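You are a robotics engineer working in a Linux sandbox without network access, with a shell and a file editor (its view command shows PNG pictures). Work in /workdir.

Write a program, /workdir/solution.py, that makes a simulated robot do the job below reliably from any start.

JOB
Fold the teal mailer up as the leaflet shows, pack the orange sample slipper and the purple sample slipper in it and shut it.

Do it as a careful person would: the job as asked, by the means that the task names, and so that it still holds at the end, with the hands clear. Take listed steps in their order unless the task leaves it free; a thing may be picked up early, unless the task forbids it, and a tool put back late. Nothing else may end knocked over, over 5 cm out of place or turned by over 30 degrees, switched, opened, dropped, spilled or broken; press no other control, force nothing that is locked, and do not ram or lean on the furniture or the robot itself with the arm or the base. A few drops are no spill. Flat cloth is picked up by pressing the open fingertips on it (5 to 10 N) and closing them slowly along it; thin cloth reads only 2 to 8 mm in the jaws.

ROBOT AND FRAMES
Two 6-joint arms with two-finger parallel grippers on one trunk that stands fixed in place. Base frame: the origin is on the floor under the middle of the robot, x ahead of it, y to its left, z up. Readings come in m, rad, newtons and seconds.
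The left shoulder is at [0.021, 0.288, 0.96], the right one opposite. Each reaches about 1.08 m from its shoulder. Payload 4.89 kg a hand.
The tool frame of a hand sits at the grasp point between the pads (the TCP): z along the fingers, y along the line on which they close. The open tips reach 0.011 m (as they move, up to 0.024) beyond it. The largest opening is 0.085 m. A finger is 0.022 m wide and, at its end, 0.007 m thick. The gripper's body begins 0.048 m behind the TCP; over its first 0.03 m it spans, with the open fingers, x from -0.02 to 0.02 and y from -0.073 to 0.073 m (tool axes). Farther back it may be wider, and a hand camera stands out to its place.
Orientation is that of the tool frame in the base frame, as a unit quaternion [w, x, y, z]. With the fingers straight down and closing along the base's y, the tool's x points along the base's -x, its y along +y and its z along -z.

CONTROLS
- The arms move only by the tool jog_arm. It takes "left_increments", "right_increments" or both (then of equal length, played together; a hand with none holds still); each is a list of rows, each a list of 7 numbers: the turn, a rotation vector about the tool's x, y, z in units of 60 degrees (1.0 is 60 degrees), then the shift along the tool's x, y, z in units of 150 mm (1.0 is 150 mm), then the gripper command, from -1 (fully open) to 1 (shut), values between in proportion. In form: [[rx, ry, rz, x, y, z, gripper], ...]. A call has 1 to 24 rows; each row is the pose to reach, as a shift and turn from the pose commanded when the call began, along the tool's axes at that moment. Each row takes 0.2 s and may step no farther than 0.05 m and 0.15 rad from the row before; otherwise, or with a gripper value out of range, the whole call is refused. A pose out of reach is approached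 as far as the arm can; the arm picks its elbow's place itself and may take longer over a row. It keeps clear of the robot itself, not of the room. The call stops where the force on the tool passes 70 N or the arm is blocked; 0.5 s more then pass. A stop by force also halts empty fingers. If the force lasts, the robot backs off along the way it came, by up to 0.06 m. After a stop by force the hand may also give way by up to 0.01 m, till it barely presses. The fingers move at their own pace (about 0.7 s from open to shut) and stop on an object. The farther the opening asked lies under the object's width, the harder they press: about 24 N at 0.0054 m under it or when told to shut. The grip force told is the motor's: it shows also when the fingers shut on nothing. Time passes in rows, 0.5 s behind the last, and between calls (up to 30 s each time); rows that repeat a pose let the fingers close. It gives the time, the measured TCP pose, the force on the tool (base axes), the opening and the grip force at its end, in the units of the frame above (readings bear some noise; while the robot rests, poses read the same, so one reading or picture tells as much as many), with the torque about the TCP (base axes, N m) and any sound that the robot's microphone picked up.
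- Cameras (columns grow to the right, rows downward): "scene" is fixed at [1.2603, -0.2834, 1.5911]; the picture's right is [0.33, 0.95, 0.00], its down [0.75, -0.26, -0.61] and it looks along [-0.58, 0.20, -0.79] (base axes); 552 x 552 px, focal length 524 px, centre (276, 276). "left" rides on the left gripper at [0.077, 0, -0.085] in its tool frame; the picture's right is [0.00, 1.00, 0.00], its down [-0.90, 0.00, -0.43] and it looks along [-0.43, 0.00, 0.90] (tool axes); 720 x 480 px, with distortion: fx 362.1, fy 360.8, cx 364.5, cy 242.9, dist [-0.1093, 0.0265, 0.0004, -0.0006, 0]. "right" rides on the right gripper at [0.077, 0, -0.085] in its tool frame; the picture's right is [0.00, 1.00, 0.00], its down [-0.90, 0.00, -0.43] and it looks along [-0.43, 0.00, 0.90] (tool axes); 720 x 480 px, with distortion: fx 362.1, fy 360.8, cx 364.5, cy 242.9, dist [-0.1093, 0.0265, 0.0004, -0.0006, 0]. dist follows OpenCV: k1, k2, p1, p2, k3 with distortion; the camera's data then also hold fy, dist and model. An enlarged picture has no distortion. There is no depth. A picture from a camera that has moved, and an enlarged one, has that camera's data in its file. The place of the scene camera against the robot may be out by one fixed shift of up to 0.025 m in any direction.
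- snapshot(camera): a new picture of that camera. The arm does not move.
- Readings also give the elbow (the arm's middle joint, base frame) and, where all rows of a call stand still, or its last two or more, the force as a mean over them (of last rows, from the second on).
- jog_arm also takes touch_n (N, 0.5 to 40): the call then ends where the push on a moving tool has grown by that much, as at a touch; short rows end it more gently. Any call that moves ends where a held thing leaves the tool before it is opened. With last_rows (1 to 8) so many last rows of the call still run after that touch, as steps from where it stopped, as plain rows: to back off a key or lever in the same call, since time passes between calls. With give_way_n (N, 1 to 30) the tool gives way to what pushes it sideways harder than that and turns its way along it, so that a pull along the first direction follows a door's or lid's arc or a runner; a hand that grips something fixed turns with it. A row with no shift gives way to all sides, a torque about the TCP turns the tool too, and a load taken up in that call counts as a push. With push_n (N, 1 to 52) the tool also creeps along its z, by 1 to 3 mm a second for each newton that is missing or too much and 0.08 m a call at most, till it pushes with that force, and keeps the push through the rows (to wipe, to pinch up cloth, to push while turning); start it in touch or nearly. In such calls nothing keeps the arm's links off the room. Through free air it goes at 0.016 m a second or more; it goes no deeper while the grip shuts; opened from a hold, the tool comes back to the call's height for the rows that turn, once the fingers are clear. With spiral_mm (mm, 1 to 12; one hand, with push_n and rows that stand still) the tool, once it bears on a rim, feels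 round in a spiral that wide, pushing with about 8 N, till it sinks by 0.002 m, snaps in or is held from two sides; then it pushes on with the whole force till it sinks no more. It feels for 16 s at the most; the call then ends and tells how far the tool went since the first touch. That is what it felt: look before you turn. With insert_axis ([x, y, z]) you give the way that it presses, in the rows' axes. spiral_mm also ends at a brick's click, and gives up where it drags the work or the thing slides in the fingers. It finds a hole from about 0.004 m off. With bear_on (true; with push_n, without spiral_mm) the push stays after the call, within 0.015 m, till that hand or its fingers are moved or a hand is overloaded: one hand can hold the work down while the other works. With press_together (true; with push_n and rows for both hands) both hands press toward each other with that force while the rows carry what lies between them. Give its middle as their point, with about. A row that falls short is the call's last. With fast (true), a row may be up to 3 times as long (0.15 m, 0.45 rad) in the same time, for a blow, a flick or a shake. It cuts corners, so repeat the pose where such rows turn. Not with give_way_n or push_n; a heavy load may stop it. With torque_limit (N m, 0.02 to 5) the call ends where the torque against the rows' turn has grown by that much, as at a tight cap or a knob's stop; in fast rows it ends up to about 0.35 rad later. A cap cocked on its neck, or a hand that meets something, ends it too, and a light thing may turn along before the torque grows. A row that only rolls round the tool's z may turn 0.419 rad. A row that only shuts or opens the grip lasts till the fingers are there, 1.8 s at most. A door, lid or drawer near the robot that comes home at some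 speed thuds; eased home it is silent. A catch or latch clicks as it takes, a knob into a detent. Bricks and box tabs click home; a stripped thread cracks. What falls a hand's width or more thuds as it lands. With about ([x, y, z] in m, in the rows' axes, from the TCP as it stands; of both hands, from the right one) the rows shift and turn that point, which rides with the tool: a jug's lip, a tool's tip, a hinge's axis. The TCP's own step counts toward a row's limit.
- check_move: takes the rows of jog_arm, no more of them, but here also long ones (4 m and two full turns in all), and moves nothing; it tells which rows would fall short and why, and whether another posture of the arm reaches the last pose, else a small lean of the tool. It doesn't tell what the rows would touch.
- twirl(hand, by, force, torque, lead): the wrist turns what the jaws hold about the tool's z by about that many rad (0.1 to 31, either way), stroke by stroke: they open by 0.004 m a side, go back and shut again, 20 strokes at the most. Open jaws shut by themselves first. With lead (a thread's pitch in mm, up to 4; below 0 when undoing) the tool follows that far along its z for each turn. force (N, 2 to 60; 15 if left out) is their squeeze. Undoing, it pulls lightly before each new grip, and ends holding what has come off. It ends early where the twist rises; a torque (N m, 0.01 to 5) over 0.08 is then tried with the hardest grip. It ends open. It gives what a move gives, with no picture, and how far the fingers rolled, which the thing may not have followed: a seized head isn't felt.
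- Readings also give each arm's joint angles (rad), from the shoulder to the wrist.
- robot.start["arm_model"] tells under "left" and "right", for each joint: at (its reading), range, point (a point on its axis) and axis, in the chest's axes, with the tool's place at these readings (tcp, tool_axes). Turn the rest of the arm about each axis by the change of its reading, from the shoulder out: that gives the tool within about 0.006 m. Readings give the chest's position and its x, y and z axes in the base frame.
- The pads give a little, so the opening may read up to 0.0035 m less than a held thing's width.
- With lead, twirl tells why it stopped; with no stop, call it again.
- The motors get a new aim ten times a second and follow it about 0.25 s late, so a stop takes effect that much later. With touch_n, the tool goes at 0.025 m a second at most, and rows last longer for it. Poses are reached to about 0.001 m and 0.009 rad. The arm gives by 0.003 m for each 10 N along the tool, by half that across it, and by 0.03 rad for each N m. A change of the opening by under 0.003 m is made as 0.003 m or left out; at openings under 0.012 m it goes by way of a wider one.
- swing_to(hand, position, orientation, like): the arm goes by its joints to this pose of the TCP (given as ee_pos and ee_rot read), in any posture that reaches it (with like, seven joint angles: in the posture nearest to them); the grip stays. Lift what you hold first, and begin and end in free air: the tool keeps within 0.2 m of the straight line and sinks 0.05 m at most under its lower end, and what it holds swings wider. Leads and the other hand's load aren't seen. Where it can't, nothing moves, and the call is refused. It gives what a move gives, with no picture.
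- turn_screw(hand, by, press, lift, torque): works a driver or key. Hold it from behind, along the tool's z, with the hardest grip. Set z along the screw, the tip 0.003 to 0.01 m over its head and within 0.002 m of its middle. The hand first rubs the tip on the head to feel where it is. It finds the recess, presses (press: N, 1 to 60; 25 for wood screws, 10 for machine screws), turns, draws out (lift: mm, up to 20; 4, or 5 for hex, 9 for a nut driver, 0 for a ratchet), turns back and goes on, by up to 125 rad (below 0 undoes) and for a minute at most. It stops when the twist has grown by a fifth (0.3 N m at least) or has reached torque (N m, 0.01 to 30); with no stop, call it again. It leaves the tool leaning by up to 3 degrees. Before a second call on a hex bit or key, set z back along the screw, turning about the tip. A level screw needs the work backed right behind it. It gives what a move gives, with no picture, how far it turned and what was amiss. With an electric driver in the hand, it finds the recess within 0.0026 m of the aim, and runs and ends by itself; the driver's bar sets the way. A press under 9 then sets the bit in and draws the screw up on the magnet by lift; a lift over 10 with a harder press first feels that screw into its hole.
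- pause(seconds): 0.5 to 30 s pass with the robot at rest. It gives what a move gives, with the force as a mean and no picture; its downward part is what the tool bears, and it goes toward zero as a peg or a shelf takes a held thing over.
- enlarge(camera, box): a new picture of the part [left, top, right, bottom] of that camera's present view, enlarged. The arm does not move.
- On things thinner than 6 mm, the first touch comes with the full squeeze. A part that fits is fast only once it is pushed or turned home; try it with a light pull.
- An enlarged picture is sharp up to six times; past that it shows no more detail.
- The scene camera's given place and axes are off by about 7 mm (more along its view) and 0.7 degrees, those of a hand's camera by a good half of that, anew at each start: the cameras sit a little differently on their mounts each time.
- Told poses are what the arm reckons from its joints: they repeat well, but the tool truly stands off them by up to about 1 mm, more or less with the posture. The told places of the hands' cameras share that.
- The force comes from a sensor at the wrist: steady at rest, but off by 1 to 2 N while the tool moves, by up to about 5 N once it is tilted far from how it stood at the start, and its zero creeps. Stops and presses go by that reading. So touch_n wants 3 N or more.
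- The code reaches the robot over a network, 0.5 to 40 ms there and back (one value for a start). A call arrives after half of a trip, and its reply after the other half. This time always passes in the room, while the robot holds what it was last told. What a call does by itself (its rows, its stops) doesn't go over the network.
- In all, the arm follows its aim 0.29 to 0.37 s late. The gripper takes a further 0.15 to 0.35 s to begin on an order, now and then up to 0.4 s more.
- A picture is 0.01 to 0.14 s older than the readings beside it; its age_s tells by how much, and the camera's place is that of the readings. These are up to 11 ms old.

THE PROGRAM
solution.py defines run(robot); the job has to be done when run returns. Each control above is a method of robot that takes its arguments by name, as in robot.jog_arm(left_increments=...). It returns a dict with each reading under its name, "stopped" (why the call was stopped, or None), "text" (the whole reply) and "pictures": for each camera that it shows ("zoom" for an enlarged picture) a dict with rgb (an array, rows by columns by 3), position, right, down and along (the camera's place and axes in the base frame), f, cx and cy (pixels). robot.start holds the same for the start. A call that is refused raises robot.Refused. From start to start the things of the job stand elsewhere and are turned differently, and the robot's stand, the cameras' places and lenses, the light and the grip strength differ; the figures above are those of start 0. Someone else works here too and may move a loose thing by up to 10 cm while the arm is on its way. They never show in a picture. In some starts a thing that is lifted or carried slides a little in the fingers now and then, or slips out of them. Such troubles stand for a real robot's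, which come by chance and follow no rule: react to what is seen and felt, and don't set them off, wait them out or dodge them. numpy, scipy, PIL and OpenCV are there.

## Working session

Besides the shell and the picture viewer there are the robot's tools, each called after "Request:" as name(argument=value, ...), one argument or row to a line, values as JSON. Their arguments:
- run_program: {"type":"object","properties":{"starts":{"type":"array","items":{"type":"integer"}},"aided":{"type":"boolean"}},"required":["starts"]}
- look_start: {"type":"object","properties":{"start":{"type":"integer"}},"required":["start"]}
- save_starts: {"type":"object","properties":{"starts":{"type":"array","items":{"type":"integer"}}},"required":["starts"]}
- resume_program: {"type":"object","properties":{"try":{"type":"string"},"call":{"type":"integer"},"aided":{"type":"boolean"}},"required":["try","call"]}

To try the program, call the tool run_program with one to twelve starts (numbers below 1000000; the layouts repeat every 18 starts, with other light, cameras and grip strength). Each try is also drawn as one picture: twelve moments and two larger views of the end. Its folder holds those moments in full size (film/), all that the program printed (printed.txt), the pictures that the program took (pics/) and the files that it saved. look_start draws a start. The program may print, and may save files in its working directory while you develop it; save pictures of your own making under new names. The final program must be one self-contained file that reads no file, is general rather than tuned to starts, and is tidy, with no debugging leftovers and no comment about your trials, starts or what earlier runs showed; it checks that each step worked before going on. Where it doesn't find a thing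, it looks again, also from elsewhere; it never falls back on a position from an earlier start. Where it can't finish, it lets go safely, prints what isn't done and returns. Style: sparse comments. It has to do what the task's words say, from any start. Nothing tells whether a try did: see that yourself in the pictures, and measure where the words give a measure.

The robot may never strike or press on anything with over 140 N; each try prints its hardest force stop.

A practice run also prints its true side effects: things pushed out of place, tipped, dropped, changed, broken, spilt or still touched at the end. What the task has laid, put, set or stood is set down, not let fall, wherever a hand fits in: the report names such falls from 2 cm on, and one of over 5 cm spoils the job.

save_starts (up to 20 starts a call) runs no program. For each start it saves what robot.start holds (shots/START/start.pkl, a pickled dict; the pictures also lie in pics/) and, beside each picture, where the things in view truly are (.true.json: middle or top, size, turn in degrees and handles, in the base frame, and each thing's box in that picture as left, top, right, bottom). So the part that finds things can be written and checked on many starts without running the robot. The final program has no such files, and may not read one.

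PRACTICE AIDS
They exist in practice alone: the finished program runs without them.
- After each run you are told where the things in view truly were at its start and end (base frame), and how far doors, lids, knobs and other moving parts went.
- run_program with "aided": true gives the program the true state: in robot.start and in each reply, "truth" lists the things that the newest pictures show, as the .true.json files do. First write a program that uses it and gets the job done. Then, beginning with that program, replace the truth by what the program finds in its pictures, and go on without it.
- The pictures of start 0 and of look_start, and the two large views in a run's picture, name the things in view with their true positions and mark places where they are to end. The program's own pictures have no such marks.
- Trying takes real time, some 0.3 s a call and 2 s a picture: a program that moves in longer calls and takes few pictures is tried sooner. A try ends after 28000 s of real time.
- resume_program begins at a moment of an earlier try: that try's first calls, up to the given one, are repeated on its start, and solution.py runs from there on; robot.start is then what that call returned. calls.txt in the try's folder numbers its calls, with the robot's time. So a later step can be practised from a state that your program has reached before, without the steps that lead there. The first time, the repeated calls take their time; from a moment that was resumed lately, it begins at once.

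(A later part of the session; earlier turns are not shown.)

Request:
run_program(
  starts=[114,116,122,119],
  aided=true,
)

```text
start 114: the program ran to its end; ended at 898 s after 484 calls; force stops 0; side effects: none; picture: runs/067_start114/film.png
truly, at the start (base frame, m): teal mailer middle [0.746, -0.161, 0.741], turned -43.0 degrees; orange sample slipper middle [0.459, 0.104, 0.761], turned -86.0 degrees; teal mailer inside top [0.749, -0.158, 0.743], turned -43.0 degrees; purple sample slipper middle [1.091, -0.156, 0.761], turned 99.0 degrees; teal mailer front wall middle [0.679, -0.234, 0.741], turned to 0.0 degrees (shut 90.0, open 0.0); teal mailer left front ear middle [0.585, -0.147, 0.741], turned to -0.0 degrees (shut 90.0, open 0.0); teal mailer left outer wall middle [0.648, -0.071, 0.741], turned to 0.0 degrees (shut 90.0, open 0.0); teal mailer right front ear middle [0.773, -0.32, 0.741], turned to -0.0 degrees (shut 90.0, open 0.0); teal mailer left wall top middle [0.622, -0.046, 0.741], turned to 0.0 degrees (shut 90.0, open 0.0); teal mailer left inner wall middle [0.596, -0.022, 0.741], turned to 0.0 degrees (shut 90.0, open 0.0); teal mailer left back ear middle [0.719, -0.002, 0.741], turned to 0.0 degrees (shut 90.0, open 0.0); teal mailer left lid wing middle [0.798, 0.063, 0.741], turned to 0.0 degrees (shut 90.0, open 0.0); teal mailer right outer wall middle [0.844, -0.251, 0.741], turned to 0.0 degrees (shut 90.0, open 0.0); teal mailer right wall top middle [0.871, -0.276, 0.741], turned to 0.0 degrees (shut 90.0, open 0.0); teal mailer back wall middle [0.814, -0.087, 0.741], turned to -0.0 degrees (shut 90.0, open 0.0); teal mailer right inner wall middle [0.897, -0.3, 0.741], turned to 0.0 degrees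 (shut 90.0, open 0.0)
truly, at the end (base frame, m): teal mailer middle [0.519, 0.022, 0.741], turned -89.0 degrees; teal mailer right wall top middle [0.52, -0.076, 0.807], turned to 85.7 degrees (shut 90.0, open 0.0); teal mailer left wall top middle [0.518, 0.12, 0.807], turned to 86.3 degrees (shut 90.0, open 0.0); teal mailer right front ear middle [0.482, -0.076, 0.773], turned to 89.6 degrees (shut 90.0, open 0.0); teal mailer left front ear middle [0.48, 0.119, 0.773], turned to 89.6 degrees (shut 90.0, open 0.0); teal mailer right lid wing middle [0.519, -0.068, 0.78], turned to 89.1 degrees (shut 90.0, open 0.0); teal mailer left lid wing middle [0.518, 0.112, 0.78], turned to 89.1 degrees (shut 90.0, open 0.0); teal mailer right outer wall middle [0.52, -0.079, 0.774], turned to 89.6 degrees (shut 90.0, open 0.0); teal mailer right inner wall middle [0.519, -0.072, 0.775], turned to 93.7 degrees (shut 90.0, open 0.0); teal mailer left outer wall middle [0.518, 0.123, 0.774], turned to 89.6 degrees (shut 90.0, open 0.0); teal mailer left inner wall middle [0.518, 0.116, 0.775], turned to 93.1 degrees (shut 90.0, open 0.0); teal mailer lid middle [0.519, 0.022, 0.804], turned to 91.0 degrees (shut 90.0, open 0.0); teal mailer front wall middle [0.451, 0.021, 0.774], turned to 89.3 degrees (shut 90.0, open 0.0); teal mailer tuck flap middle [0.454, 0.021, 0.773], turned to 88.6 degrees (shut 90.0, open 0.0); teal mailer back wall middle [0.586, 0.023, 0.774], turned to 91.0 degrees (shut 90.0, open 0.0)
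truly, parts that move: teal mailer front wall turns from 90 (shut) to 0 (open) degrees: 0 at the start, 0 to 162.1 on the way, 89.3 at the end; teal mailer left front ear turns from 90 (shut) to 0 (open) degrees: -0 at the start, -78.9 to 165 on the way, 89.6 at the end; teal mailer left outer wall turns from 90 (shut) to 0 (open) degrees: 0 at the start, -0.1 to 90.4 on the way, 89.6 at the end; teal mailer right front ear turns from 90 (shut) to 0 (open) degrees: -0 at the start, -78.9 to 168.4 on the way, 89.6 at the end; teal mailer left wall top turns from 90 (shut) to 0 (open) degrees: 0 at the start, 0 to 99.4 on the way, 86.3 at the end; teal mailer left inner wall turns from 90 (shut) to 0 (open) degrees: 0 at the start, 0 to 110.8 on the way, 93.1 at the end; teal mailer left back ear turns from 90 (shut) to 0 (open) degrees: 0 at the start, -77.4 to 170.6 on the way, 89.6 at the end; teal mailer left lid wing turns from 90 (shut) to 0 (open) degrees: 0 at the start, 0 to 167.8 on the way, 89.1 at the end
done

start 116: the program ran to its end; ended at 869 s after 471 calls; force stops 0; side effects: none; picture: runs/067_start116/film.png
truly, at the start (base frame, m): teal mailer middle [0.709, -0.325, 0.741], turned -44.0 degrees; orange sample slipper middle [0.427, -0.06, 0.761], turned 153.0 degrees; teal mailer inside top [0.712, -0.322, 0.743], turned -44.0 degrees; purple sample slipper middle [0.908, -0.556, 0.761], turned -43.0 degrees; teal mailer front wall middle [0.64, -0.397, 0.741], turned to 0.0 degrees (shut 90.0, open 0.0); teal mailer right front ear middle [0.733, -0.484, 0.741], turned to -0.0 degrees (shut 90.0, open 0.0); teal mailer left inner wall middle [0.561, -0.184, 0.741], turned to 0.0 degrees (shut 90.0, open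 0.0); teal mailer left back ear middle [0.684, -0.165, 0.741], turned to 0.0 degrees (shut 90.0, open 0.0); teal mailer left wall top middle [0.586, -0.208, 0.741], turned to 0.0 degrees (shut 90.0, open 0.0); teal mailer left lid wing middle [0.764, -0.101, 0.741], turned to 0.0 degrees (shut 90.0, open 0.0); teal mailer left outer wall middle [0.612, -0.233, 0.741], turned to 0.0 degrees (shut 90.0, open 0.0); teal mailer left front ear middle [0.548, -0.308, 0.741], turned to -0.0 degrees (shut 90.0, open 0.0); teal mailer right outer wall middle [0.805, -0.417, 0.741], turned to 0.0 degrees (shut 90.0, open 0.0); teal mailer right wall top middle [0.831, -0.442, 0.741], turned to 0.0 degrees (shut 90.0, open 0.0); teal mailer right inner wall middle [0.857, -0.466, 0.741], turned to 0.0 degrees (shut 90.0, open 0.0); teal mailer back wall middle [0.778, -0.252, 0.741], turned to -0.0 degrees (shut 90.0, open 0.0)
truly, at the end (base frame, m): teal mailer middle [0.497, -0.029, 0.741], turned -89.0 degrees; teal mailer left wall top middle [0.495, 0.069, 0.807], turned to 87.1 degrees (shut 90.0, open 0.0); teal mailer right wall top middle [0.499, -0.127, 0.807], turned to 88.2 degrees (shut 90.0, open 0.0); teal mailer left lid wing middle [0.495, 0.061, 0.78], turned to 89.1 degrees (shut 90.0, open 0.0); teal mailer right lid wing middle [0.499, -0.119, 0.78], turned to 89.5 degrees (shut 90.0, open 0.0); teal mailer left outer wall middle [0.495, 0.072, 0.774], turned to 89.6 degrees (shut 90.0, open 0.0); teal mailer left inner wall middle [0.495, 0.065, 0.775], turned to 92.3 degrees (shut 90.0, open 0.0); teal mailer right outer wall middle [0.5, -0.13, 0.774], turned to 89.6 degrees (shut 90.0, open 0.0); teal mailer right inner wall middle [0.499, -0.123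, 0.775], turned to 91.2 degrees (shut 90.0, open 0.0); teal mailer lid middle [0.498, -0.029, 0.804], turned to 91.0 degrees (shut 90.0, open 0.0); teal mailer front wall middle [0.429, -0.031, 0.774], turned to 89.3 degrees (shut 90.0, open 0.0); teal mailer tuck flap middle [0.433, -0.031, 0.773], turned to 88.6 degrees (shut 90.0, open 0.0); teal mailer back wall middle [0.564, -0.028, 0.774], turned to 91.0 degrees (shut 90.0, open 0.0)
truly, parts that move: teal mailer front wall turns from 90 (shut) to 0 (open) degrees: 0 at the start, 0 to 162.2 on the way, 89.3 at the end; teal mailer right front ear turns from 90 (shut) to 0 (open) degrees: -0 at the start, -78.9 to 169.5 on the way, 89.6 at the end; teal mailer left inner wall turns from 90 (shut) to 0 (open) degrees: 0 at the start, 0 to 100.1 on the way, 92.3 at the end; teal mailer left back ear turns from 90 (shut) to 0 (open) degrees: 0 at the start, -76.2 to 169.4 on the way, 89.6 at the end; teal mailer left wall top turns from 90 (shut) to 0 (open) degrees: 0 at the start, 0 to 99.3 on the way, 87.1 at the end; teal mailer left lid wing turns from 90 (shut) to 0 (open) degrees: 0 at the start, 0 to 169 on the way, 89.1 at the end; teal mailer left outer wall turns from 90 (shut) to 0 (open) degrees: 0 at the start, 0 to 90.4 on the way, 89.6 at the end; teal mailer left front ear turns from 90 (shut) to 0 (open) degrees: -0 at the start, -78.9 to 165.4 on the way, 89.6 at the end
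done

start 122: the program ran to its end; ended at 701 s after 271 calls; force stops 0; side effects: none; picture: runs/067_start122/film.png
truly, at the start (base frame, m): teal mailer middle [0.732, 0.121, 0.741], turned 14.0 degrees; orange sample slipper middle [0.388, 0.255, 0.761], turned 83.0 degrees; teal mailer inside top [0.731, 0.125, 0.743], turned 14.0 degrees; purple sample slipper middle [1.028, 0.281, 0.761], turned -6.0 degrees; teal mailer left front ear middle [0.632, -0.006, 0.741], turned to -0.0 degrees (shut 90.0, open 0.0); teal mailer left inner wall middle [0.534, 0.071, 0.741], turned to 0.0 degrees (shut 90.0, open 0.0); teal mailer left wall top middle [0.568, 0.08, 0.741], turned to 0.0 degrees (shut 90.0, open 0.0); teal mailer left outer wall middle [0.603, 0.089, 0.741], turned to 0.0 degrees (shut 90.0, open 0.0); mailer leaflet middle [0.715, 0.627, 0.873], turned 3.0 degrees; teal mailer front wall middle [0.756, 0.024, 0.741], turned to 0.0 degrees (shut 90.0, open 0.0); teal mailer tuck flap middle [0.662, 0.405, 0.741], turned to -0.0 degrees (shut 90.0, open 0.0); teal mailer left lid wing middle [0.574, 0.287, 0.741], turned to 0.0 degrees (shut 90.0, open 0.0); teal mailer left back ear middle [0.585, 0.186, 0.741], turned to 0.0 degrees (shut 90.0, open 0.0); teal mailer lid middle [0.685, 0.313, 0.741], turned to -0.0 degrees (shut 90.0, open 0.0); teal mailer back wall middle [0.708, 0.218, 0.741], turned to -0.0 degrees (shut 90.0, open 0.0); teal mailer right lid wing middle [0.795, 0.342, 0.741], turned to 0.0 degrees (shut 90.0, open 0.0)
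truly, at the end (base frame, m): teal mailer middle [0.48, 0.094, 0.741], turned -89.0 degrees; orange sample slipper middle [0.316, 0.349, 0.761], turned 6.0 degrees; teal mailer inside top [0.484, 0.095, 0.743], turned -89.0 degrees; purple sample slipper middle [1.028, 0.281, 0.761], turned -6.0 degrees; teal mailer tuck flap middle [0.522, 0.095, 0.909], turned to -9.7 degrees (shut 90.0, open 0.0); teal mailer right lid wing middle [0.58, -0.015, 0.834], turned to -26.4 degrees (shut 90.0, open 0.0); teal mailer left lid wing middle [0.565, 0.21, 0.827], turned to 4.0 degrees (shut 90.0, open 0.0); teal mailer left front ear middle [0.437, 0.192, 0.776], turned to 88.7 degrees (shut 90.0, open 0.0); teal mailer right front ear middle [0.392, -0.028, 0.77], turned to -40.3 degrees (shut 90.0, open 0.0); teal mailer lid middle [0.569, 0.096, 0.827], turned to 95.3 degrees (shut 90.0, open 0.0); teal mailer front wall middle [0.409, 0.093, 0.773], turned to 82.5 degrees (shut 90.0, open 0.0); teal mailer right wall top middle [0.484, -0.075, 0.742], turned to -0.0 degrees (shut 90.0, open 0.0); teal mailer right inner wall middle [0.485, -0.11, 0.742], turned to -0.0 degrees (shut 90.0, open 0.0); teal mailer right outer wall middle [0.483, -0.039, 0.742], turned to 0.3 degrees (shut 90.0, open 0.0); teal mailer left wall top middle [0.477, 0.264, 0.742], turned to 1.0 degrees (shut 90.0, open 0.0); teal mailer left outer wall middle [0.478, 0.228, 0.742], turned to 0.0 degrees (shut 90.0, open 0.0)
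truly, parts that move: teal mailer left front ear turns from 90 (shut) to 0 (open) degrees: -0 at the start, -78.9 to 168.5 on the way, 88.7 at the end; teal mailer left inner wall turns from 90 (shut) to 0 (open) degrees: 0 at the start, 0 to 0 on the way, 0 at the end; teal mailer left wall top turns from 90 (shut) to 0 (open) degrees: 0 at the start, 0 to 3.2 on the way, 1 at the end; teal mailer left outer wall turns from 90 (shut) to 0 (open) degrees: 0 at the start, -3.7 to 0.1 on the way, 0 at the end; teal mailer front wall turns from 90 (shut) to 0 (open) degrees: 0 at the start, 0 to 162 on the way, 82.5 at the end; teal mailer tuck flap turns from 90 (shut) to 0 (open) degrees: -0 at the start, -46 to 2.3 on the way, -9.7 at the end; teal mailer left lid wing turns from 90 (shut) to 0 (open) degrees: 0 at the start, -47.3 to 29.9 on the way, 4 at the end; teal mailer left back ear turns from 90 (shut) to 0 (open) degrees: 0 at the start, -1.5 to 0.1 on the way, -1.5 at the end
folding the left ears: no room to hold the mailer down
folding the left ears: no room to hold the mailer down
folding the left ears: no room to hold the mailer down
folding the left ears: no room to hold the mailer down
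['folding the left ears']

start 119: the program ran to its end; ended at 551 s after 315 calls; force stops 0; side effects: none; picture: runs/067_start119/film.png
truly, at the start (base frame, m): teal mailer middle [0.716, -0.053, 0.741], turned 5.0 degrees; orange sample slipper middle [0.396, 0.114, 0.761], turned -58.0 degrees; teal mailer inside top [0.716, -0.05, 0.743], turned 5.0 degrees; purple sample slipper middle [0.952, 0.162, 0.761], turned -20.0 degrees; mailer leaflet middle [0.709, 0.435, 0.873], turned 4.0 degrees; teal mailer tuck flap middle [0.691, 0.239, 0.741], turned to -0.0 degrees (shut 90.0, open 0.0); teal mailer front wall middle [0.725, -0.153, 0.741], turned to 0.0 degrees (shut 90.0, open 0.0); teal mailer left front ear middle [0.598, -0.163, 0.741], turned to -0.0 degrees (shut 90.0, open 0.0); teal mailer right front ear middle [0.852, -0.141, 0.741], turned to -0.0 degrees (shut 90.0, open 0.0); teal mailer left lid wing middle [0.585, 0.136, 0.741], turned to 0.0 degrees (shut 90.0, open 0.0); teal mailer lid middle [0.699, 0.144, 0.741], turned to -0.0 degrees (shut 90.0, open 0.0); teal mailer right lid wing middle [0.812, 0.156, 0.741], turned to 0.0 degrees (shut 90.0, open 0.0); teal mailer left outer wall middle [0.583, -0.065, 0.741], turned to 0.0 degrees (shut 90.0, open 0.0); teal mailer right outer wall middle [0.849, -0.042, 0.741], turned to 0.0 degrees (shut 90.0, open 0.0); teal mailer left wall top middle [0.548, -0.068, 0.741], turned to 0.0 degrees (shut 90.0, open 0.0); teal mailer back wall middle [0.708, 0.046, 0.741], turned to -0.0 degrees (shut 90.0, open 0.0)
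truly, at the end (base frame, m): teal mailer middle [0.492, -0.04, 0.741], turned -99.0 degrees; orange sample slipper middle [0.32, 0.132, 0.761], turned 1.0 degrees; teal mailer inside top [0.496, -0.04, 0.743], turned -99.0 degrees; purple sample slipper middle [0.952, 0.162, 0.761], turned -20.0 degrees; teal mailer tuck flap middle [0.559, -0.051, 0.967], turned to 1.1 degrees (shut 90.0, open 0.0); teal mailer right lid wing middle [0.541, -0.163, 0.874], turned to 1.1 degrees (shut 90.0, open 0.0); teal mailer left lid wing middle [0.578, 0.062, 0.874], turned to 0.2 degrees (shut 90.0, open 0.0); teal mailer right wall top middle [0.476, -0.136, 0.807], turned to 87.4 degrees (shut 90.0, open 0.0); teal mailer lid middle [0.559, -0.051, 0.872], turned to 0.7 degrees (shut 90.0, open 0.0); teal mailer left wall top middle [0.508, 0.057, 0.807], turned to 87.4 degrees (shut 90.0, open 0.0); teal mailer right outer wall middle [0.476, -0.139, 0.774], turned to 89.6 degrees (shut 90.0, open 0.0); teal mailer right inner wall middle [0.477, -0.132, 0.775], turned to 92.0 degrees (shut 90.0, open 0.0); teal mailer left outer wall middle [0.508, 0.06, 0.774], turned to 89.6 degrees (shut 90.0, open 0.0); teal mailer left inner wall middle [0.507, 0.053, 0.775], turned to 92.0 degrees (shut 90.0, open 0.0); teal mailer right back ear middle [0.513, -0.142, 0.773], turned to 89.6 degrees (shut 90.0, open 0.0); teal mailer front wall middle [0.425, -0.029, 0.774], turned to 89.3 degrees (shut 90.0, open 0.0)
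truly, parts that move: teal mailer tuck flap turns from 90 (shut) to 0 (open) degrees: -0 at the start, -0 to 1.8 on the way, 1.1 at the end; teal mailer front wall turns from 90 (shut) to 0 (open) degrees: 0 at the start, 0 to 162.1 on the way, 89.3 at the end; teal mailer left front ear turns from 90 (shut) to 0 (open) degrees: -0 at the start, -78.9 to 168.8 on the way, 89.6 at the end; teal mailer right front ear turns from 90 (shut) to 0 (open) degrees: -0 at the start, -78.9 to 170.2 on the way, 89.6 at the end; teal mailer left lid wing turns from 90 (shut) to 0 (open) degrees: 0 at the start, 0 to 0.2 on the way, 0.2 at the end; teal mailer lid turns from 90 (shut) to 0 (open) degrees: -0 at the start, -12.2 to 27.4 on the way, 0.7 at the end; teal mailer right lid wing turns from 90 (shut) to 0 (open) degrees: 0 at the start, 0 to 12.3 on the way, 1.1 at the end; teal mailer left outer wall turns from 90 (shut) to 0 (open) degrees: 0 at the start, -0.1 to 90.4 on the way, 89.6 at the end
failed Stop()
```

```bash
cd /workdir && for s in 122 114 116; do echo == $s; n=$(grep "STEP folding the back" runs/067_start$s/log.txt | head -1 | awk '{print $NF}'); dev/l.sh 67 $s $((n-1)) $((n+26)) 'view<|^truth|press<' | cut -c1-200; done
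```

```text
== 122
LOOK9 (483,95,740.5,-90) err [-0.4 0.3] 0.1 sup 0.97/745 F:91 B:11 Lid:16 lfe:-42 rfe:-41 rT:3/-0
STEP folding the back wall at call 134
#135 travel L[-157.9 -25 17.3] f[0.3 -0.6 -0.1] w0 F=90 B=10 Lid=16 lfe=-41 rfe=-41
confirm10 sup 0.94/569 apart 0.2 true 1.2
#139 nudge L[-157.9 -24.9 7.6] f[2.4 -4.4 26.1] w0
#140 nudge L[-157.9 -24.8 7.5] f[1.8 -4.4 39.9] w0
#141 nudge L[-157.9 -24.9 7.6] f[1.2 0.1 29.7] w0
#142 nudge L[-157.8 -24.8 7.5] f[-0.8 -1.5 38.8] w0
#143 travel (l f[-0 -2 39]) R[14.9 319.9 61.8] f[0.9 -0.2 0.5] w0
#144 overfold (l f[-2 -1 38]) R[15.4 137.4 221.9] f[0.3 1.1 -0.1] w0 B=38 Lid=50 Tk=2
#145 overfold (l f[-1 -1 39]) R[15.6 28.7 59.6] f[-0.5 -1 1.5] w0 B=34 Lid=133
#146 overfold (l f[-1 1 37]) R[13.7 35.2 41.7] f[4.3 -8.2 43.6] w0 F=83 B=37 Lid=144 Tk=-4 lW=-14 rW=-14
#147 overfold (l f[-1 0 37]) R[13.6 34 37.9] f[5.2 -6 45] w0 B=39 Lid=146 Tk=-16 lW=-21 rW=-21
#148 overfold (l f[-1 0 37]) R[13.5 28 27.7] f[3 -14.6 35.9] w0 B=52 Lid=149 Tk=-46 lW=-29 rW=-29
#149 overfold (l f[-1 1 37]) R[13.7 29.2 27.3] f[3.5 -10.1 43.9] w0 Tk=-44 lW=-38 rW=-38
#150 overfold (l f[-1 0 37]) R[13.6 31.6 26] f[5.1 -4.3 49] w0 B=47 Lid=153 Tk=-38 lW=-47 rW=-47
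#151 overfold (l f[-0 -1 39]) R[15.4 99.4 225.3] f[0.5 -0.8 0.2] w0 F=78 B=37 Lid=150 Tk=-2 lO=-4 lT=3 | BOX [0.8 -0.7 3.5] -0.4 tilt 1
#152 overfold (l f[-1 -1 39]) R[15 186 210.3] f[-0.3 -0.9 0.3] w0 lW=-45 rW=-45
#153 nudge (l f[-1 -1 39]) R[14.8 186.4 249.7] f[0.6 -0.3 0.3] w0 lW=-43 rW=-43
#154 let_go L[-157.8 -24.1 19.4] f[0.2 -0.5 -0.5] w0 F=81 B=28 Lid=95 Tk=-10 lW=-26 rW=-26
#155 travel R[170.2 -63.7 371.2] f[-0.4 -1.6 0.4] w85
#156 travel L[-148.7 -98.2 371.3] f[-0.2 0.3 -0.4] w85
#160 travel L[-53.5 48.9 374.4] f[-0 -0.2 0.2] w85
== 114
LOOK11 (525,21,739.4,-90) err [-0.1 0.2] -0.0 sup 0.95/781 F:90 B:21 Lid:19 lfe:-42 lI:5/-0 lW:7/0 rfe:-41 rW:3
STEP folding the back wall at call 143
#144 travel L[-158.4 -10 17.1] f[0.4 0.6 1.6] w0 F=90 B=21 Lid=19 lfe=-42 rfe=-42
confirm12 sup 0.96/590 apart 0.8 true 0.4
#148 nudge L[-158.5 -9.9 8.3] f[0.3 -4.8 26.9] w0
#149 nudge L[-158.5 -9.9 8.2] f[0.8 -1.6 38.4] w0
#150 travel (l f[1 -2 38]) R[16.5 297.4 135] f[0.2 -0.4 0.6] w0
#151 travel (l f[1 -1 38]) R[15.7 297.1 110.7] f[0.1 0 0.5] w0
#152 overfold (l f[1 -1 38]) R[15 87 224.5] f[0.6 1.4 0.9] w0 B=59 Lid=40 Tk=2
#153 overfold (l f[1 -1 38]) R[14.9 40.1 32.8] f[0.1 4.7 11.8] w0 B=139 Lid=22 lbe=-4 rbe=-4
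#154 overfold (l f[1 -1 38]) R[14.8 37.1 29.6] f[3 5.8 21] w0 B=143 Lid=18 lbe=-12 rbe=-12
#155 overfold (l f[1 -1 38]) R[15.1 35.9 27.7] f[3.2 6.6 24.4] w0 F=88 B=146 Lid=14 lbe=-19 rbe=-19
#156 overfold (l f[1 -0 37]) R[14.8 34.6 26] f[4.5 5.5 29.4] w0 B=148 Lid=10 lbe=-26 rbe=-26
#157 overfold (l f[1 -0 37]) R[14.9 33.5 24.2] f[5.6 3.3 36.1] w0 B=150 Lid=6 lbe=-33 rbe=-33
#158 overfold (l f[1 0 37]) R[14.9 31.8 21.6] f[6.2 1.3 40.9] w0 F=86 B=154 lbe=-43 rbe=-43
#159 overfold (l f[1 1 37]) R[14.9 29.9 17] f[5.6 -3.1 39.8] w0 B=159 Lid=-9 lbe=-62 rbe=-62
#160 overfold (l f[1 1 36]) R[14.7 28.8 14.2] f[5 -6.6 45.9] w0 F=83 B=163 Lid=-13 lbe=-77 rbe=-77
#161 overfold (l f[1 -1 37]) R[15.3 61 222.4] f[-0.7 0.8 -0.1] w0 B=95 lbe=-39 rbe=-39
#162 overfold (l f[1 -2 39]) R[15.8 186.5 209.5] f[0.3 -0.2 -0.8] w0
#163 nudge (l f[1 -1 38]) R[16.2 186.4 248.7] f[-0.2 0.5 0.6] w0
#164 let_go L[-159.5 -9.9 20.2] f[0.1 1.3 1.3] w0
#165 travel R[159.4 -80.9 370.9] f[0.9 -0.1 -1.3] w85
#166 travel L[-153.6 -90.7 371.6] f[0.4 1.5 0.6] w85
LOOK13 (525,22,739.4,-90) err [-0.9 0.8] 0.1 sup 0.96/786 x7 F:83 B:96 lfe:-42 lbe:-39 lI:6/0 rfe:-42 rbe:-39 rO:-3/0 rI:6/-0 o[-0 1 -0]-4
STEP folding the left ears at call 169
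== 116
LOOK11 (503,-31,739.5,-90) err [-0.5 1] -0.3 sup 0.94/717 F:89 B:21 Lid:17 lfe:-43 rfe:-39 rW:3
STEP folding the back wall at call 149
#150 travel R[158.4 -26 15.3] f[-1 -1.9 -0.6] w0 F=90 B=21 Lid=17 lfe=-42 rfe=-42 rW=3
confirm12 sup 0.93/536 apart 0.6 true 1.6
#154 nudge R[158.8 -24.6 8.2] f[-2 -7.1 28.4] w0
#155 nudge R[158.8 -24.6 8.2] f[-2.4 -3.3 33.8] w0
#156 travel L[-15 299.6 107.3] f[-0.2 0.1 0.1] w0 (r f[-3 -3 34])
#157 overfold L[-15.3 90.4 225.4] f[-0.4 1.5 -0.5] w0 (r f[-2 -3 34]) B=58 Lid=39 Tk=2
#158 overfold L[-15 40.7 33] f[-0.8 3.7 9.3] w0 (r f[-3 -3 34]) B=138 Lid=21 lbe=-3 rbe=-3
#159 overfold L[-15 38.2 29.7] f[-1.8 7.9 18.2] w0 (r f[-3 -3 34]) B=142 Lid=19 lbe=-11 rbe=-11
#160 overfold L[-15 36.4 27.4] f[-1.7 6.9 22.8] w0 (r f[-3 -3 34]) F=88 B=145 Lid=14 lbe=-18 rbe=-18
#161 overfold L[-15 35.2 25.9] f[-2.3 6.1 28.3] w0 (r f[-3 -3 34]) B=148 Lid=10 lbe=-25 rbe=-25
#162 overfold L[-14.9 34 23.9] f[-3.7 4.6 35.6] w0 (r f[-3 -2 33]) B=150 Lid=7 lbe=-32 rbe=-32
#163 overfold L[-15 32.6 21.9] f[-4.1 3.4 39.8] w0 (r f[-3 -2 33]) B=153 Lid=2 lbe=-41 rbe=-41
#164 overfold L[-14.8 31.2 18] f[-5.6 -1.7 41.9] w0 (r f[-2 -2 33]) B=158 Lid=-7 lbe=-57 rbe=-57
#165 overfold L[-14.8 29.6 13.9] f[-4.9 -5.4 44.8] w0 (r f[-3 -1 32]) F=83 B=163 Lid=-13 lbe=-76 rbe=-76
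#166 overfold L[-15.2 60.4 223.4] f[-0.1 0.2 0] w0 (r f[-3 -3 35]) B=95 lbe=-38 rbe=-38
#167 overfold L[-15.2 186.3 210.4] f[-0.2 0.1 0.3] w0 (r f[-3 -3 35])
#168 nudge L[-15.2 186.6 250.1] f[-0.4 -0.3 -0.1] w0 (r f[-3 -3 34])
#169 let_go R[158.8 -25 19] f[-1.1 -0.2 -0.8] w0
#170 travel L[-161.7 -77 371.3] f[-0.8 -0.2 -0.2] w85
#171 travel R[155.6 -88.8 370] f[-1.7 -0.9 -0.5] w85
LOOK13 (502,-30,739.5,-90) err [-1.1 -0.1] -0.1 sup 0.95/778 x7 F:83 B:95 lfe:-41 lbe:-39 lI:3/-0 rfe:-40 rbe:-38 rT:4/0
STEP folding the left ears at call 174
#175 travel R[40.9 4.3 11.8] f[0.1 -1.1 0] w0
```

```bash
cd /workdir && dev/l.sh 67 122 105 134 'view<|^truth|press<|travel<' | cut -c1-200; grep -h "TROUBLE" runs/05[4-7]*/log.txt runs/067*/log.txt | cut -c1-110 | sort | uniq -c | sort -rn | head -20; cat src/h_plan.py
```

```text
#105 nudge L[44.6 0.8 4] f[-3.4 -4.2 35.7] w0 F=90 lfe=-41 rfe=-41
#106 nudge L[44.6 0.8 4.2] f[0.1 -1.2 32] w0
#108 bite (l f[-0 -1 32]) R[122.7 265 -1.4] f[0 0.7 -0.2] w16
#109 bite (l f[-0 -1 33]) R[121.5 261.6 -0.7] f[0.6 0.9 0.2] w16
#110 bite (l f[-0 -1 32]) R[121.5 260.1 -1.3] f[-0.1 0.2 -0.1] w16
#111 bite (l f[-0 -1 32]) R[120.3 259.1 -1] f[0.6 1.7 0.3] w16
#112 bite (l f[-0 -1 33]) R[120.6 259.1 -0.5] f[-0.8 4.1 0.4] w16
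#113 bite (l f[0 -2 33]) R[120.4 259.1 -0.7] f[1.3 6.5 0.2] w16
#114 lift_edge (l f[-0 -2 32]) R[121.5 257.3 4.4] f[-0.3 4.7 0.3] w16 B=2 Lid=2
#115 lift_edge (l f[-0 -2 32]) R[121.5 256.4 16.8] f[-0.9 3 -1.2] w16 B=4 rW=3
#116 lift_edge (l f[-0 -2 33]) R[121.6 254.4 28.4] f[-1.1 5.9 -0.8] w16 B=6 Lid=6
#117 lift_edge (l f[-0 -2 33]) R[121.8 251.6 40.4] f[-1 5.3 0.2] w16 B=8 Lid=8 rW=6
#118 lift_edge (l f[-0 -2 33]) R[121.7 246.7 55.3] f[-0.6 5.1 -0.5] w16 B=11 Lid=11 rW=8
#119 lift_edge (l f[0 -2 33]) R[121.6 240.6 69] f[1.3 4.8 -1] w16 B=14 Lid=13
#120 lift_edge (l f[-0 -2 33]) R[121.8 231.1 84.7] f[-0.4 4.3 0.2] w17 Lid=20 rW=11
#121 lift_edge (l f[-0 -2 33]) R[121.5 218 100.8] f[0.7 3.6 0.4] w16 B=17 Lid=27
#122 lift_edge (l f[-0 -1 32]) R[121.7 201.1 117] f[0.6 1.9 0.2] w16 B=20 Lid=34 rW=13
#123 lift_edge (l f[0 -2 32]) R[121.7 179 132.4] f[1.3 2.1 0.2] w16 B=25 Lid=41
#124 lift_edge (l f[-1 -2 32]) R[121.8 153.1 145.7] f[0.9 1.9 -0.4] w16 B=32 Lid=45
#125 lift_edge (l f[-0 -2 32]) R[121.9 126.5 154.9] f[0.4 1.6 0.5] w16 B=41 Lid=48
#126 lift_edge (l f[0 -2 32]) R[121.7 96.9 157.5] f[-0.3 0.1 0.5] w16 B=10 Lid=16
#127 lift_back (l f[-0 -2 33]) R[122.4 234.3 72.9] f[0.1 -0.4 -0.5] w16
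#128 nudge (l f[-0 -1 33]) R[130 257.3 72.7] f[0.1 0.1 0.8] w16
#129 let_go L[44.3 1.6 17] f[0 0.4 -0.4] w0
LOOK9 (483,95,740.5,-90) err [-0.4 0.3] 0.1 sup 0.97/745 F:91 B:11 Lid:16 lfe:-42 rfe:-41 rT:3/-0
STEP folding the back wall at call 134
     22 TROUBLE packing the slippers Trouble('the slipper is not in the fingers') pack move_slipper move_slipper take 
     21 TROUBLE packing the slippers Trouble('the slipper has been moved') pack move_slipper move_slipper take take
     13 TROUBLE packing the slippers Trouble('dropped on purpose') pack move_slipper move_slipper go
     10 TROUBLE packing the slippers Trouble('the purple slipper cannot be reached') pack set_aside
      4 TROUBLE packing the slippers Trouble('the orange slipper cannot be reached') pack
      4 TROUBLE lifting the back wall Trouble("the card's edge is not where it was seen") fold lift_back lift_edge bit
      4 TROUBLE folding the left ears Trouble('no room to hold the mailer down') fold fold_ears hold
      3 TROUBLE packing the slippers Trouble('the purple slipper cannot be reached') pack
      2 TROUBLE packing the slippers Trouble('a move was stopped (stopped in row 6 (left hand): the held thing left th
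      2 TROUBLE packing the slippers Trouble('a move was stopped (stopped in row 2 (left hand): the held thing left th
      2 TROUBLE folding the front wall Trouble('the slipper has been moved') clear_away set_aside move_slipper take ta
      1 TROUBLE packing the slippers Trouble('the slipper is not in the fingers') pack set_aside move_slipper take tak
      1 TROUBLE packing the slippers Trouble('the slipper has been moved') pack move_slipper take take
      1 TROUBLE packing the slippers Trouble('a move was stopped (stopped in row 9 (right hand): the held thing left t
      1 TROUBLE packing the slippers Trouble('a move was stopped (stopped in row 6 (right hand): the held thing left t
      1 TROUBLE packing the slippers Trouble('a move was stopped (stopped in row 5 (left hand): the force on the tool 
      1 TROUBLE packing the slippers Trouble('a move was stopped (stopped in row 23 (right hand): the held thing left 
      1 TROUBLE packing the slippers Trouble('a move was stopped (stopped in row 2 (right hand): the held thing left t
      1 TROUBLE packing the slippers Trouble('a move was stopped (stopped in row 12 (left hand): the held thing left t
      1 TROUBLE packing the slippers Stop()
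from g_steps import *


BULGES = sorted(grid(*[(-1, -0.5, 0, 0.5, 1)] * 2).reshape(-1, 2), key=length)


def between(A, B, count=14, bulge=(0, 0), pace=1.0, long_turn=False):
    """Places on the way from A to B, with the way bent by the bulge and the turn made early or late."""
    turned = wrap(yaw_of(B) - yaw_of(A))
    turned -= 360 * np.sign(turned) * long_turn
    return [placed(*(A[:3, 3] + (B - A)[:3, 3] * s + np.r_[bulge, 0] * sin(180 * s)), yaw_of(A) + turned * s ** pace)
            for s in np.linspace(0, 1, count)]


def tasks():
    """For each fold: poses of the working hand, taken to be the right one, and a pose of the holding hand."""
    middle = pose([-20, -10, 5], 225, 15, 180)
    aside = pose([-152, -15, 8], 225, 25, 180)
    return {
        "front": (np.vstack([front_edge(1).path(55)[::2], front_path([12, 60, 170])]), pose([0, 28, 5], 135, 22, 90)),
        "lift back": (back_edge(1).path(85)[::2], moved(middle, [50, 0, 0])),
        "back": (back_path([32, 70, 110, 170]), aside),
        "ears": (np.vstack([ear_path(1)[[0, 3, 5, 8, 12, 19]], ear_path(-1)[::6]]), middle),
        "stand": (upright_path()[::6], aside),
        "side": (side_work()[::4], middle),
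        "wing": (wing_path()[::6], WALL_TOP),
        "shut": (np.vstack([tuck_path(0)[::11], shutting_path(0)[[0, 2, 4, 9, 13]]]), BACKSTOP),
    }


class Planning(Folding):
    """Chooses where on the table the work is done, and by which hand."""

    TASKS = tasks()

    def ease_of(self, task, h, places):
        eases, balls = [], []
        for hand, path in zip((h, OTHER[h]), self.TASKS[task]):
            poses = np.vstack([carried(B, mirrored(path, SIGN[h])) for B in places])
            eases.append(self.ease(hand, poses, SLIPPERS).reshape(len(places), -1).min(1))
            balls.append(self.arms[hand].solve(poses)[2].reshape(len(places), -1, 4))
        gaps = [gap_between(*pair) + {"shut": -5, "wing": 12}.get(task, 45) for pair in zip(*balls)]
        return np.minimum.reduce(eases + [gaps, self.world.support(poses[:, :3]) - 25])

    def lie_of(self, places, folds, avoid=()):
        """How much room the mailer has in each of these places, and how well its base lies on the table."""
        outline, base = card_outline(folds), np.c_[PANELS["base"][3], np.zeros(4)]
        points = np.array([apply(B, outline) for B in places])
        others = [name for name in SLIPPERS if name not in avoid]
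        room = np.minimum(self.world.room_distance(points) - 15, self.world.slipper_distance(points, others))
        return room.min(1), self.world.support(np.array([apply(B, base) for B in places])).min(1)

    def discomfort(self, places, todo, start):
        """Adds up how far each of these folds, made by the better of its hands, falls short of easy."""
        total = np.array(start, float)
        for task, hands in todo:
            k = np.flatnonzero(total < total.min() + 120)
            ease = np.max([self.ease_of(task, h, [places[i] for i in k]) for h in hands], 0)
            total[np.setdiff1d(np.arange(len(total)), k)] = np.inf
            total[k] += (22 - ease).clip(0) ** 2 / 25
        return total

    def working_place(self, todo, avoid):
        folds = {**self.world.folds, "front": 90}
        places = [placed(*apply(self.world.corner, [u, v, 0])[:2], self.world.table, yaw)
                  for u in range(150, 421, 25) for v in range(120, 421, 25) for yaw in range(-130, -59, 10)]
        room, support = self.lie_of(places, folds, avoid)
        places = [B for B, r, s in zip(places, room, support) if r > 15 and s > 15]
        if not places:
            raise Trouble("there is no free place on the table to work in")
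        awkward = [length(B[:2, 3] - [520, 0]) / 25 + abs(wrap(yaw_of(B) + 90 - bearing(B[:2, 3]) / 2)) / 4
                   for B in places]
        return places[np.argmin(self.discomfort(places, todo, awkward))]

    def way_to_carry(self, start, goal, avoid):
        """The hand, its grip on the front wall and the places through which it takes the mailer."""
        folds, best = {**self.world.folds, "front": 90}, (-np.inf,)
        ends = [np.minimum(found.min(), cap) for found, cap in zip(self.lie_of([start, goal], folds, avoid), (12, 0))]
        for stops in (between(start, goal, 14, 100 * bulge, pace) for bulge in BULGES for pace in (1, 0.7, 1.5)):
            lie = min(found.min() - end for found, end in zip(self.lie_of(stops, folds, avoid), ends))
            if lie > best[0]:
                for h in HANDS:
                    for grip in (pose([0, -HALF_Y, 36], camera) for camera in (0, 180)):
                        ease = self.ease(h, [carried(B, grip) for B in stops], SLIPPERS).min() - 10
                        best = max(best, (min(lie, ease), ease, h, grip, stops), key=lambda found: found[:2])
            if best[0] > -1:
                break
        return best[0], best[2:]

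    def front_place(self, goal, avoid):
        """Where the blank has to be slid for the front wall's fold, and the way on from there."""
        box, shifts = self.world.box, grid(np.arange(-330, 61, 30), np.arange(-300, 391, 30), [0]).reshape(-1, 3)
        places = [frame(shift) @ box for shift in shifts]
        room, support = self.lie_of(places, self.world.folds, avoid)
        least = min(self.lie_of([box], self.world.folds, avoid)[0][0], 12) - 1
        places = [B for B, r, s in zip(places, room, support) if r > least and s > -15]
        score = np.minimum(self.ease_of("front", "right", places), 20) - [length((B - box)[:3, 3]) / 30 for B in places]
        best = (-np.inf,)
        for i in np.argsort(-score)[:15]:
            if score[i] <= best[0]:
                break
            sliding = self.lie_of(between(box, places[i], 8), self.world.folds, avoid)[0].min() - least
            carrying, way = self.way_to_carry(places[i], goal, avoid)
            best = max(best, (score[i] + min(sliding, carrying + 1, 0), places[i], way), key=lambda found: found[0])
        return best[1:]

    def way_to_drag(self, goal):
        fingers = [(h, pose([0, 58, CARD], camera)) for h in HANDS for camera in range(0, 360, 90)]
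        stops = between(self.world.box, goal, 5)
        return max(fingers, key=lambda f: self.ease(f[0], [carried(B, f[1]) for B in stops]).min())

    def working_space(self, place, todo):
        """Balls that cover the hands at work on a mailer in this place."""
        balls = [self.arms[hand].solve(carried(place, mirrored(path, SIGN[h])))[2].reshape(-1, 4)
                 for task, hands in todo for h in hands for hand, path in zip((h, OTHER[h]), self.TASKS[task])]
        return np.vstack(balls)

    def free_places(self, name, balls):
        """Places for a slipper that keep clear of these balls, of the other things and of the table's edges."""
        world, places, room = self.world, [], []
        rim = grid(np.linspace(-1, 1, 5), (-1, 1), [0]).reshape(-1, 3) * [*SLIPPER_HALF, 0]
        balls = balls[balls[:, 2] - balls[:, 3] < world.table + 80]
        for u, v, yaw in grid(np.arange(50, 720, 30), np.arange(50, 720, 30), np.arange(0, 180, 45)).reshape(-1, 3):
            T = world.corner @ placed(u, v, world.table - world.corner[2, 3], yaw)
            places.append(T)
            room.append((slipper_gap(T, balls[:, :3]) - balls[:, 3]).min() - 10)
        points = np.array([apply(T, rim) for T in places])
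        room = np.minimum.reduce([room, world.support(points).min(1) - 5, world.room_distance(points).min(1) - 25,
                                  world.slipper_distance(points, (name,)).min(1) - 30]).clip(None, 15)
        return [T for T, r in zip(places, room) if r >= room.max() - 3]
```

```bash
cd /workdir && cat src/i_pack.py; cat dev/d.sh dev/ed.py
```

```text
from h_plan import *


SLOTS = ((16, 32), (12, -29))
FOOTBED = grid(np.linspace(-55, 55, 5), (-13, 13), [15]).reshape(-1, 3)
HEIGHTS = ((20, 42), (62,))
STRAYS = (np.eye(4), placed(10, 12, 0, 5), placed(0, -12, 0, -5))
GATES = [[(0, -130)], [(195, -26)], [(-195, -26)]] + [
    [(sx * 195, -26), (sx * x, 5), (sx * x, 135)] for x in (240, 270) for sx in (1, -1)]


def squeezed(grip):
    """A grip with the opening that holds the soft slipper firmly but does not squash it out of the fingers."""
    return moved(grip, width=np.interp(grip[6], [30, 60, 64, 82], [9, 32, 32, 37]))


def released(grip):
    return moved(grip, width=np.maximum(grip[..., 6] - 12, 26))


def far_off(h):
    return pose([200, -SIGN[h] * 800, 1400], 180)


class Packing(Planning):
    """Moves the slippers."""

    def __init__(self, robot):
        super().__init__(robot)
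        self.dead_ends, self.retaken = [], []

    def grip_ease(self, h, name, place, grips):
        poses = carried(place, grips)
        near = np.vstack([poses, backed(poses, 45), moved(poses, UP * 20)])
        room = self.clearance(h, near[:2 * len(poses)], far_off(OTHER[h]), skip=(name, "base"), blunt=True)
        return np.r_[room, self.ease(h, near, SLIPPERS) + 6].reshape(5, -1).min(0)

    def ways_out(self, place, height, stay):
        """Ways from a place to where a slipper hangs free: at this height, or over the mailer if it stays there."""
        box, level = self.world.box, self.world.table
        x, y, z = (np.linalg.inv(box) @ place)[:3, 3]

        def at(xy, rise):
            return placed(*apply(box, [*xy, 0])[:2], level + rise, yaw_of(place))

        if not self.world.at_mailer(place):
            return [[at((x, y), max(height, z + 18))]]
        high = max(85, z + 18)
        if is_level(place) and self.world.slipper_distance(apply(box, [0, -26, 25])) > 10:
            over = [at((x, y), 50), at((0, -26), 50), at((0, -26), high)]
        else:
            over = [frame(UP * (high - z)) @ place, at((x, -26), high)]
        return [over] if stay else [over + [at(gate[0], high)] + [at(xy, height) for xy in gate] for gate in GATES]

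    def way_to_bring(self, name, h, grip, start, goal, height):
        """The hand's way with a slipper, low and over the table, and apart from that its way into the mailer."""
        world, arm, alone = self.world, self.arms[h], {"other": far_off(OTHER[h]), "skip": (name,)}
        least = min(45, *world.support([start[:3, 3], goal[:3, 3]]) - 5)

        def poses(places):
            return np.array([carried(T, grip) for T in places])

        def free(places):
            middles = np.array([T[:3, 3] for T in places])
            return (world.support(middles).min() > least and arm.solve(poses(places))[0].min() > 0
                    and self.clearance(h, poses(places), **alone)[1:].min(initial=0) > -3
                    and self.slack(h, poses(places), 10, **alone) >= 0)

        stay = world.at_mailer(start) and world.at_mailer(goal)
        if stay and is_level(start):
            places = [frame(UP * 18) @ T for T in (start, goal)]
            if free(places):
                return poses(places), poses(places[1:])
        outs, backs = (list(filter(free, self.ways_out(T, height, stay))) for T in (start, goal))
        for bulge, pace, out, back in itertools.product(BULGES[:13], (1.5, 0.6), outs, backs):
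            places = between(out[-1], back[-1], 12, 160 * bulge, pace)
            if np.abs(np.diff(arm.solve(poses(places))[1])).max() > 180:
                places = between(out[-1], back[-1], 12, 160 * bulge, pace, True)
            if free(places):
                return poses(out[:-1] + places), poses(back[::-1])
        return None

    @contextlib.contextmanager
    def loaded(self, h, grip):
        (tcp, R), arm = tcp_of(grip), self.arms[h]
        arm.load = np.c_[(FOOTBED - tcp) @ R, np.full(len(FOOTBED), 15)]
        yield
        arm.load = arm.load[:0]

    def best_move(self, name, start, goals, heights):
        """The hand, grip, goal and way with which a slipper is best taken from its start to one of these goals."""
        grips, costs = slipper_grips(not is_level(start), on_side(start))
        start, options = footing(start), []
        for h in HANDS:
            taking = np.minimum(self.grip_ease(h, name, start, grips), 10)
            for goal, turned in itertools.product(goals, (False, True)):
                k = np.flatnonzero((taking > 1) & ((grips[:, 5] > 135) == turned))
                if len(k):
                    ease = np.minimum(taking[k], self.grip_ease(h, name, goal, released(grips[k])))
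                    score = np.where(ease > 1, 30 + ease - costs[k], 0)
                    options.append((score.max(), h, grips[k[score.argmax()]], goal))
        options.sort(key=lambda option: -option[0])
        for height, (score, h, grip, goal) in itertools.product(heights, options):
            with self.loaded(h, squeezed(grip)):
                legs = score > 0 and self.way_to_bring(name, h, squeezed(grip), start, goal, height)
            if legs:
                return h, grip, goal, legs
        return None

    def reach(self, name, h, grip):
        """Brings the fingers to a slipper, after a close look at it."""
        start = self.world.slippers[name]
        self.travel(h, backed(carried(footing(start), grip), 50), (name,))
        found = self.find_slipper(name, self.views(start[None, :3, 3]))
        if found is not None:
            self.world.slippers[name] = found
        if found is None or apart(found, start) > 40 or on_side(found) != on_side(start):
            raise Trouble("the slipper has been moved")
        grip = carried(footing(found), grip)
        self.go(h, backed(grip, 50), backed(grip, 12), step=12)
        self.go(h, grip, step=6, touch_n=12)

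    def take(self, name, h, grip):
        self.reach(name, h, grip)
        self.shift(h, width=squeezed(grip)[6], rest=4, loose=True)
        if not self.holding(h):
            raise Trouble("the slipper is not in the fingers")
        self.shift(h, UP * 18, step=12)

    def shove(self, name):
        """Opens the jaws between a slipper's strap and the mailer's wall, if that makes room for a grip."""
        start = self.world.slippers[name]
        way = (start - self.world.box)[:3, 3] @ start[:3, 0] + 22
        ease = {h: self.grip_ease(h, name, start, SHOVES).clip(None, 4) for h in HANDS}
        h = max(HANDS, key=lambda h: ease[h].max())
        if way < 5 or not is_level(start) or ease[h].max() < -2:
            return False
        finger = SHOVES[ease[h].argmax()]
        self.give_room(h, carried(start, [finger, backed(finger, 60)]))
        self.reach(name, h, finger)
        across = tool_axes(self.aim[h])[:, 1]
        spread = across * 41 / (across @ start[:3, 0])
        self.shift(h, spread / 2 - way * start[:3, 0], length(spread), step=3, rest=3, loose=True)
        self.world.slippers[name] = start @ placed(3 - way, 0, 0, 0)
        self.go(h, backed(self.aim[h], 45), step=20, loose=True)
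        return True

    def set_down(self, h, level):
        """Lowers the hand until the slipper bears on something."""
        self.shift(h, UP * (level - self.aim[h][2]), step=5, touch_n=4)
        if self.aim[h][2] > level + 12:
            self.shift(h, UP * (level - self.aim[h][2]), step=5, touch_n=8)

    def move_slipper(self, name, h, grip, goal, legs):
        self.give_room(h, np.vstack([backed(legs[0][0], 60), *legs]))
        self.take(name, h, grip)
        start = self.world.slippers.pop(name)
        try:
            self.go(h, legs[0], step=25, degrees=6, rest=1)
            if len(legs[1]) > 1:
                self.confirm()
                self.go(h, legs[1])
        finally:
            if self.holding(h):
                self.set_down(h, goal[2, 3] + grip[2])
        self.world.slippers[name] = brought(start, goal)
        self.shift(h, width=self.width(h) + 10, rest=3, loose=True)
        self.shift(h, UP * 6, released(grip)[6], rest=2, loose=True)
        self.go(h, backed(self.aim[h], 45), step=20, loose=True)

    def move_aside(self, name, balls, heights, onwards=()):
        """A move to the nearest free place; with goals given, to one from which the slipper can go on to them."""
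        start = self.world.slippers[name]
        places = sorted(self.free_places(name, balls), key=lambda T: length((T - start)[:3, 3]))
        places = [T for T in places if min(length((T[:3, 3] - arm.base)[:2]) for arm in self.arms.values()) < 800]
        for place, yaw in itertools.product(places[:40:3] + places[40::7][:40], (0, 180)):
            goal = place @ placed(0, 0, 0, yaw)
            move = all(apart(goal, T) > 40 for T in self.dead_ends) and self.best_move(name, start, [goal], heights)
            if move and (not onwards or all(self.best_move(name, brought(start, goal @ off), onwards, heights)
                                            for off in STRAYS)):
                return move
        return None

    def set_aside(self, name, balls):
        move = self.move_aside(name, balls, HEIGHTS[0]) or self.move_aside(name, balls, HEIGHTS[1])
        if not move:
            raise Trouble(f"the {name} slipper cannot be set aside")
        self.move_slipper(name, *move)

    def stowed(self, name):
        """A slipper that lies in the way of the lid or of the other one is laid anew, as far as that can be done."""
        world = self.world
        leaves_room = abs(world.in_box(name)[:, 1].mean()) > 21 or all(map(world.packed, SLIPPERS))
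        return world.packed(name) and (world.clear_of_lid(name) and leaves_room or self.retaken.count(name) >= 4)

    def pack(self, name):
        """Takes a slipper to its place in the mailer, or else to where it can be gripped anew."""
        world, start = self.world, self.world.slippers[name]
        taken = [world.in_box(other)[:, 1].mean() for other in SLIPPERS if other != name and world.packed(other)]
        slots = [SLOTS[int(taken[0] > 0)]] if taken else SLOTS if world.packed(name) or on_side(start) else SLOTS[:1]
        goals = [world.box @ placed(-x * cos(yaw), y, CARD + 0.5, yaw) for x, y in slots for yaw in (0, 180)]
        card = apply(world.box, card_outline(world.folds))
        if world.packed(name):
            goals = [min(goals, key=lambda T: apart(T, start))]
            self.retaken.append(name)
            if not self.best_move(name, start, goals, HEIGHTS[0]) and self.shove(name):
                return None
        for heights in HEIGHTS:
            move = self.best_move(name, start, goals, heights)
            if not move:
                self.dead_ends.append(start)
                move = self.move_aside(name, np.c_[card, np.full(len(card), 45)], heights, goals)
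            if move:
                return self.move_slipper(name, *move)
        raise Trouble(f"the {name} slipper cannot be reached")
#!/bin/bash
# dry runs on two processors
cd /workdir/dev; export OMP_NUM_THREADS=1 OPENBLAS_NUM_THREADS=1
echo ${@:-$(seq 0 17)} | tr ' ' '\n' | xargs -P2 -I{} sh -c 'python3 dry2.py {} > /tmp/dry{}.txt 2>&1'
for i in ${@:-$(seq 0 17)}; do grep -v '\^\^\|~~\|^    \|^Traceback' /tmp/dry$i.txt | sed 's/File "\/workdir\/[a-z]*\///' | cut -c1-420; done
def sub(p,a,b):
    import glob
    p=glob.glob('/workdir/src/'+p+'_*.py')[0] if len(p)==1 else '/workdir/'+p
    s=open(p).read(); assert a in s,(p,a); open(p,'w').write(s.replace(a,b))
def swap(p,a,z,b):
    import glob
    p=glob.glob('/workdir/src/'+p+'_*.py')[0] if len(p)==1 else '/workdir/'+p
    s=open(p).read(); i=s.index(a); j=s.index(z,i+1) if z else len(s); open(p,'w').write(s[:i]+b+s[j:])
```

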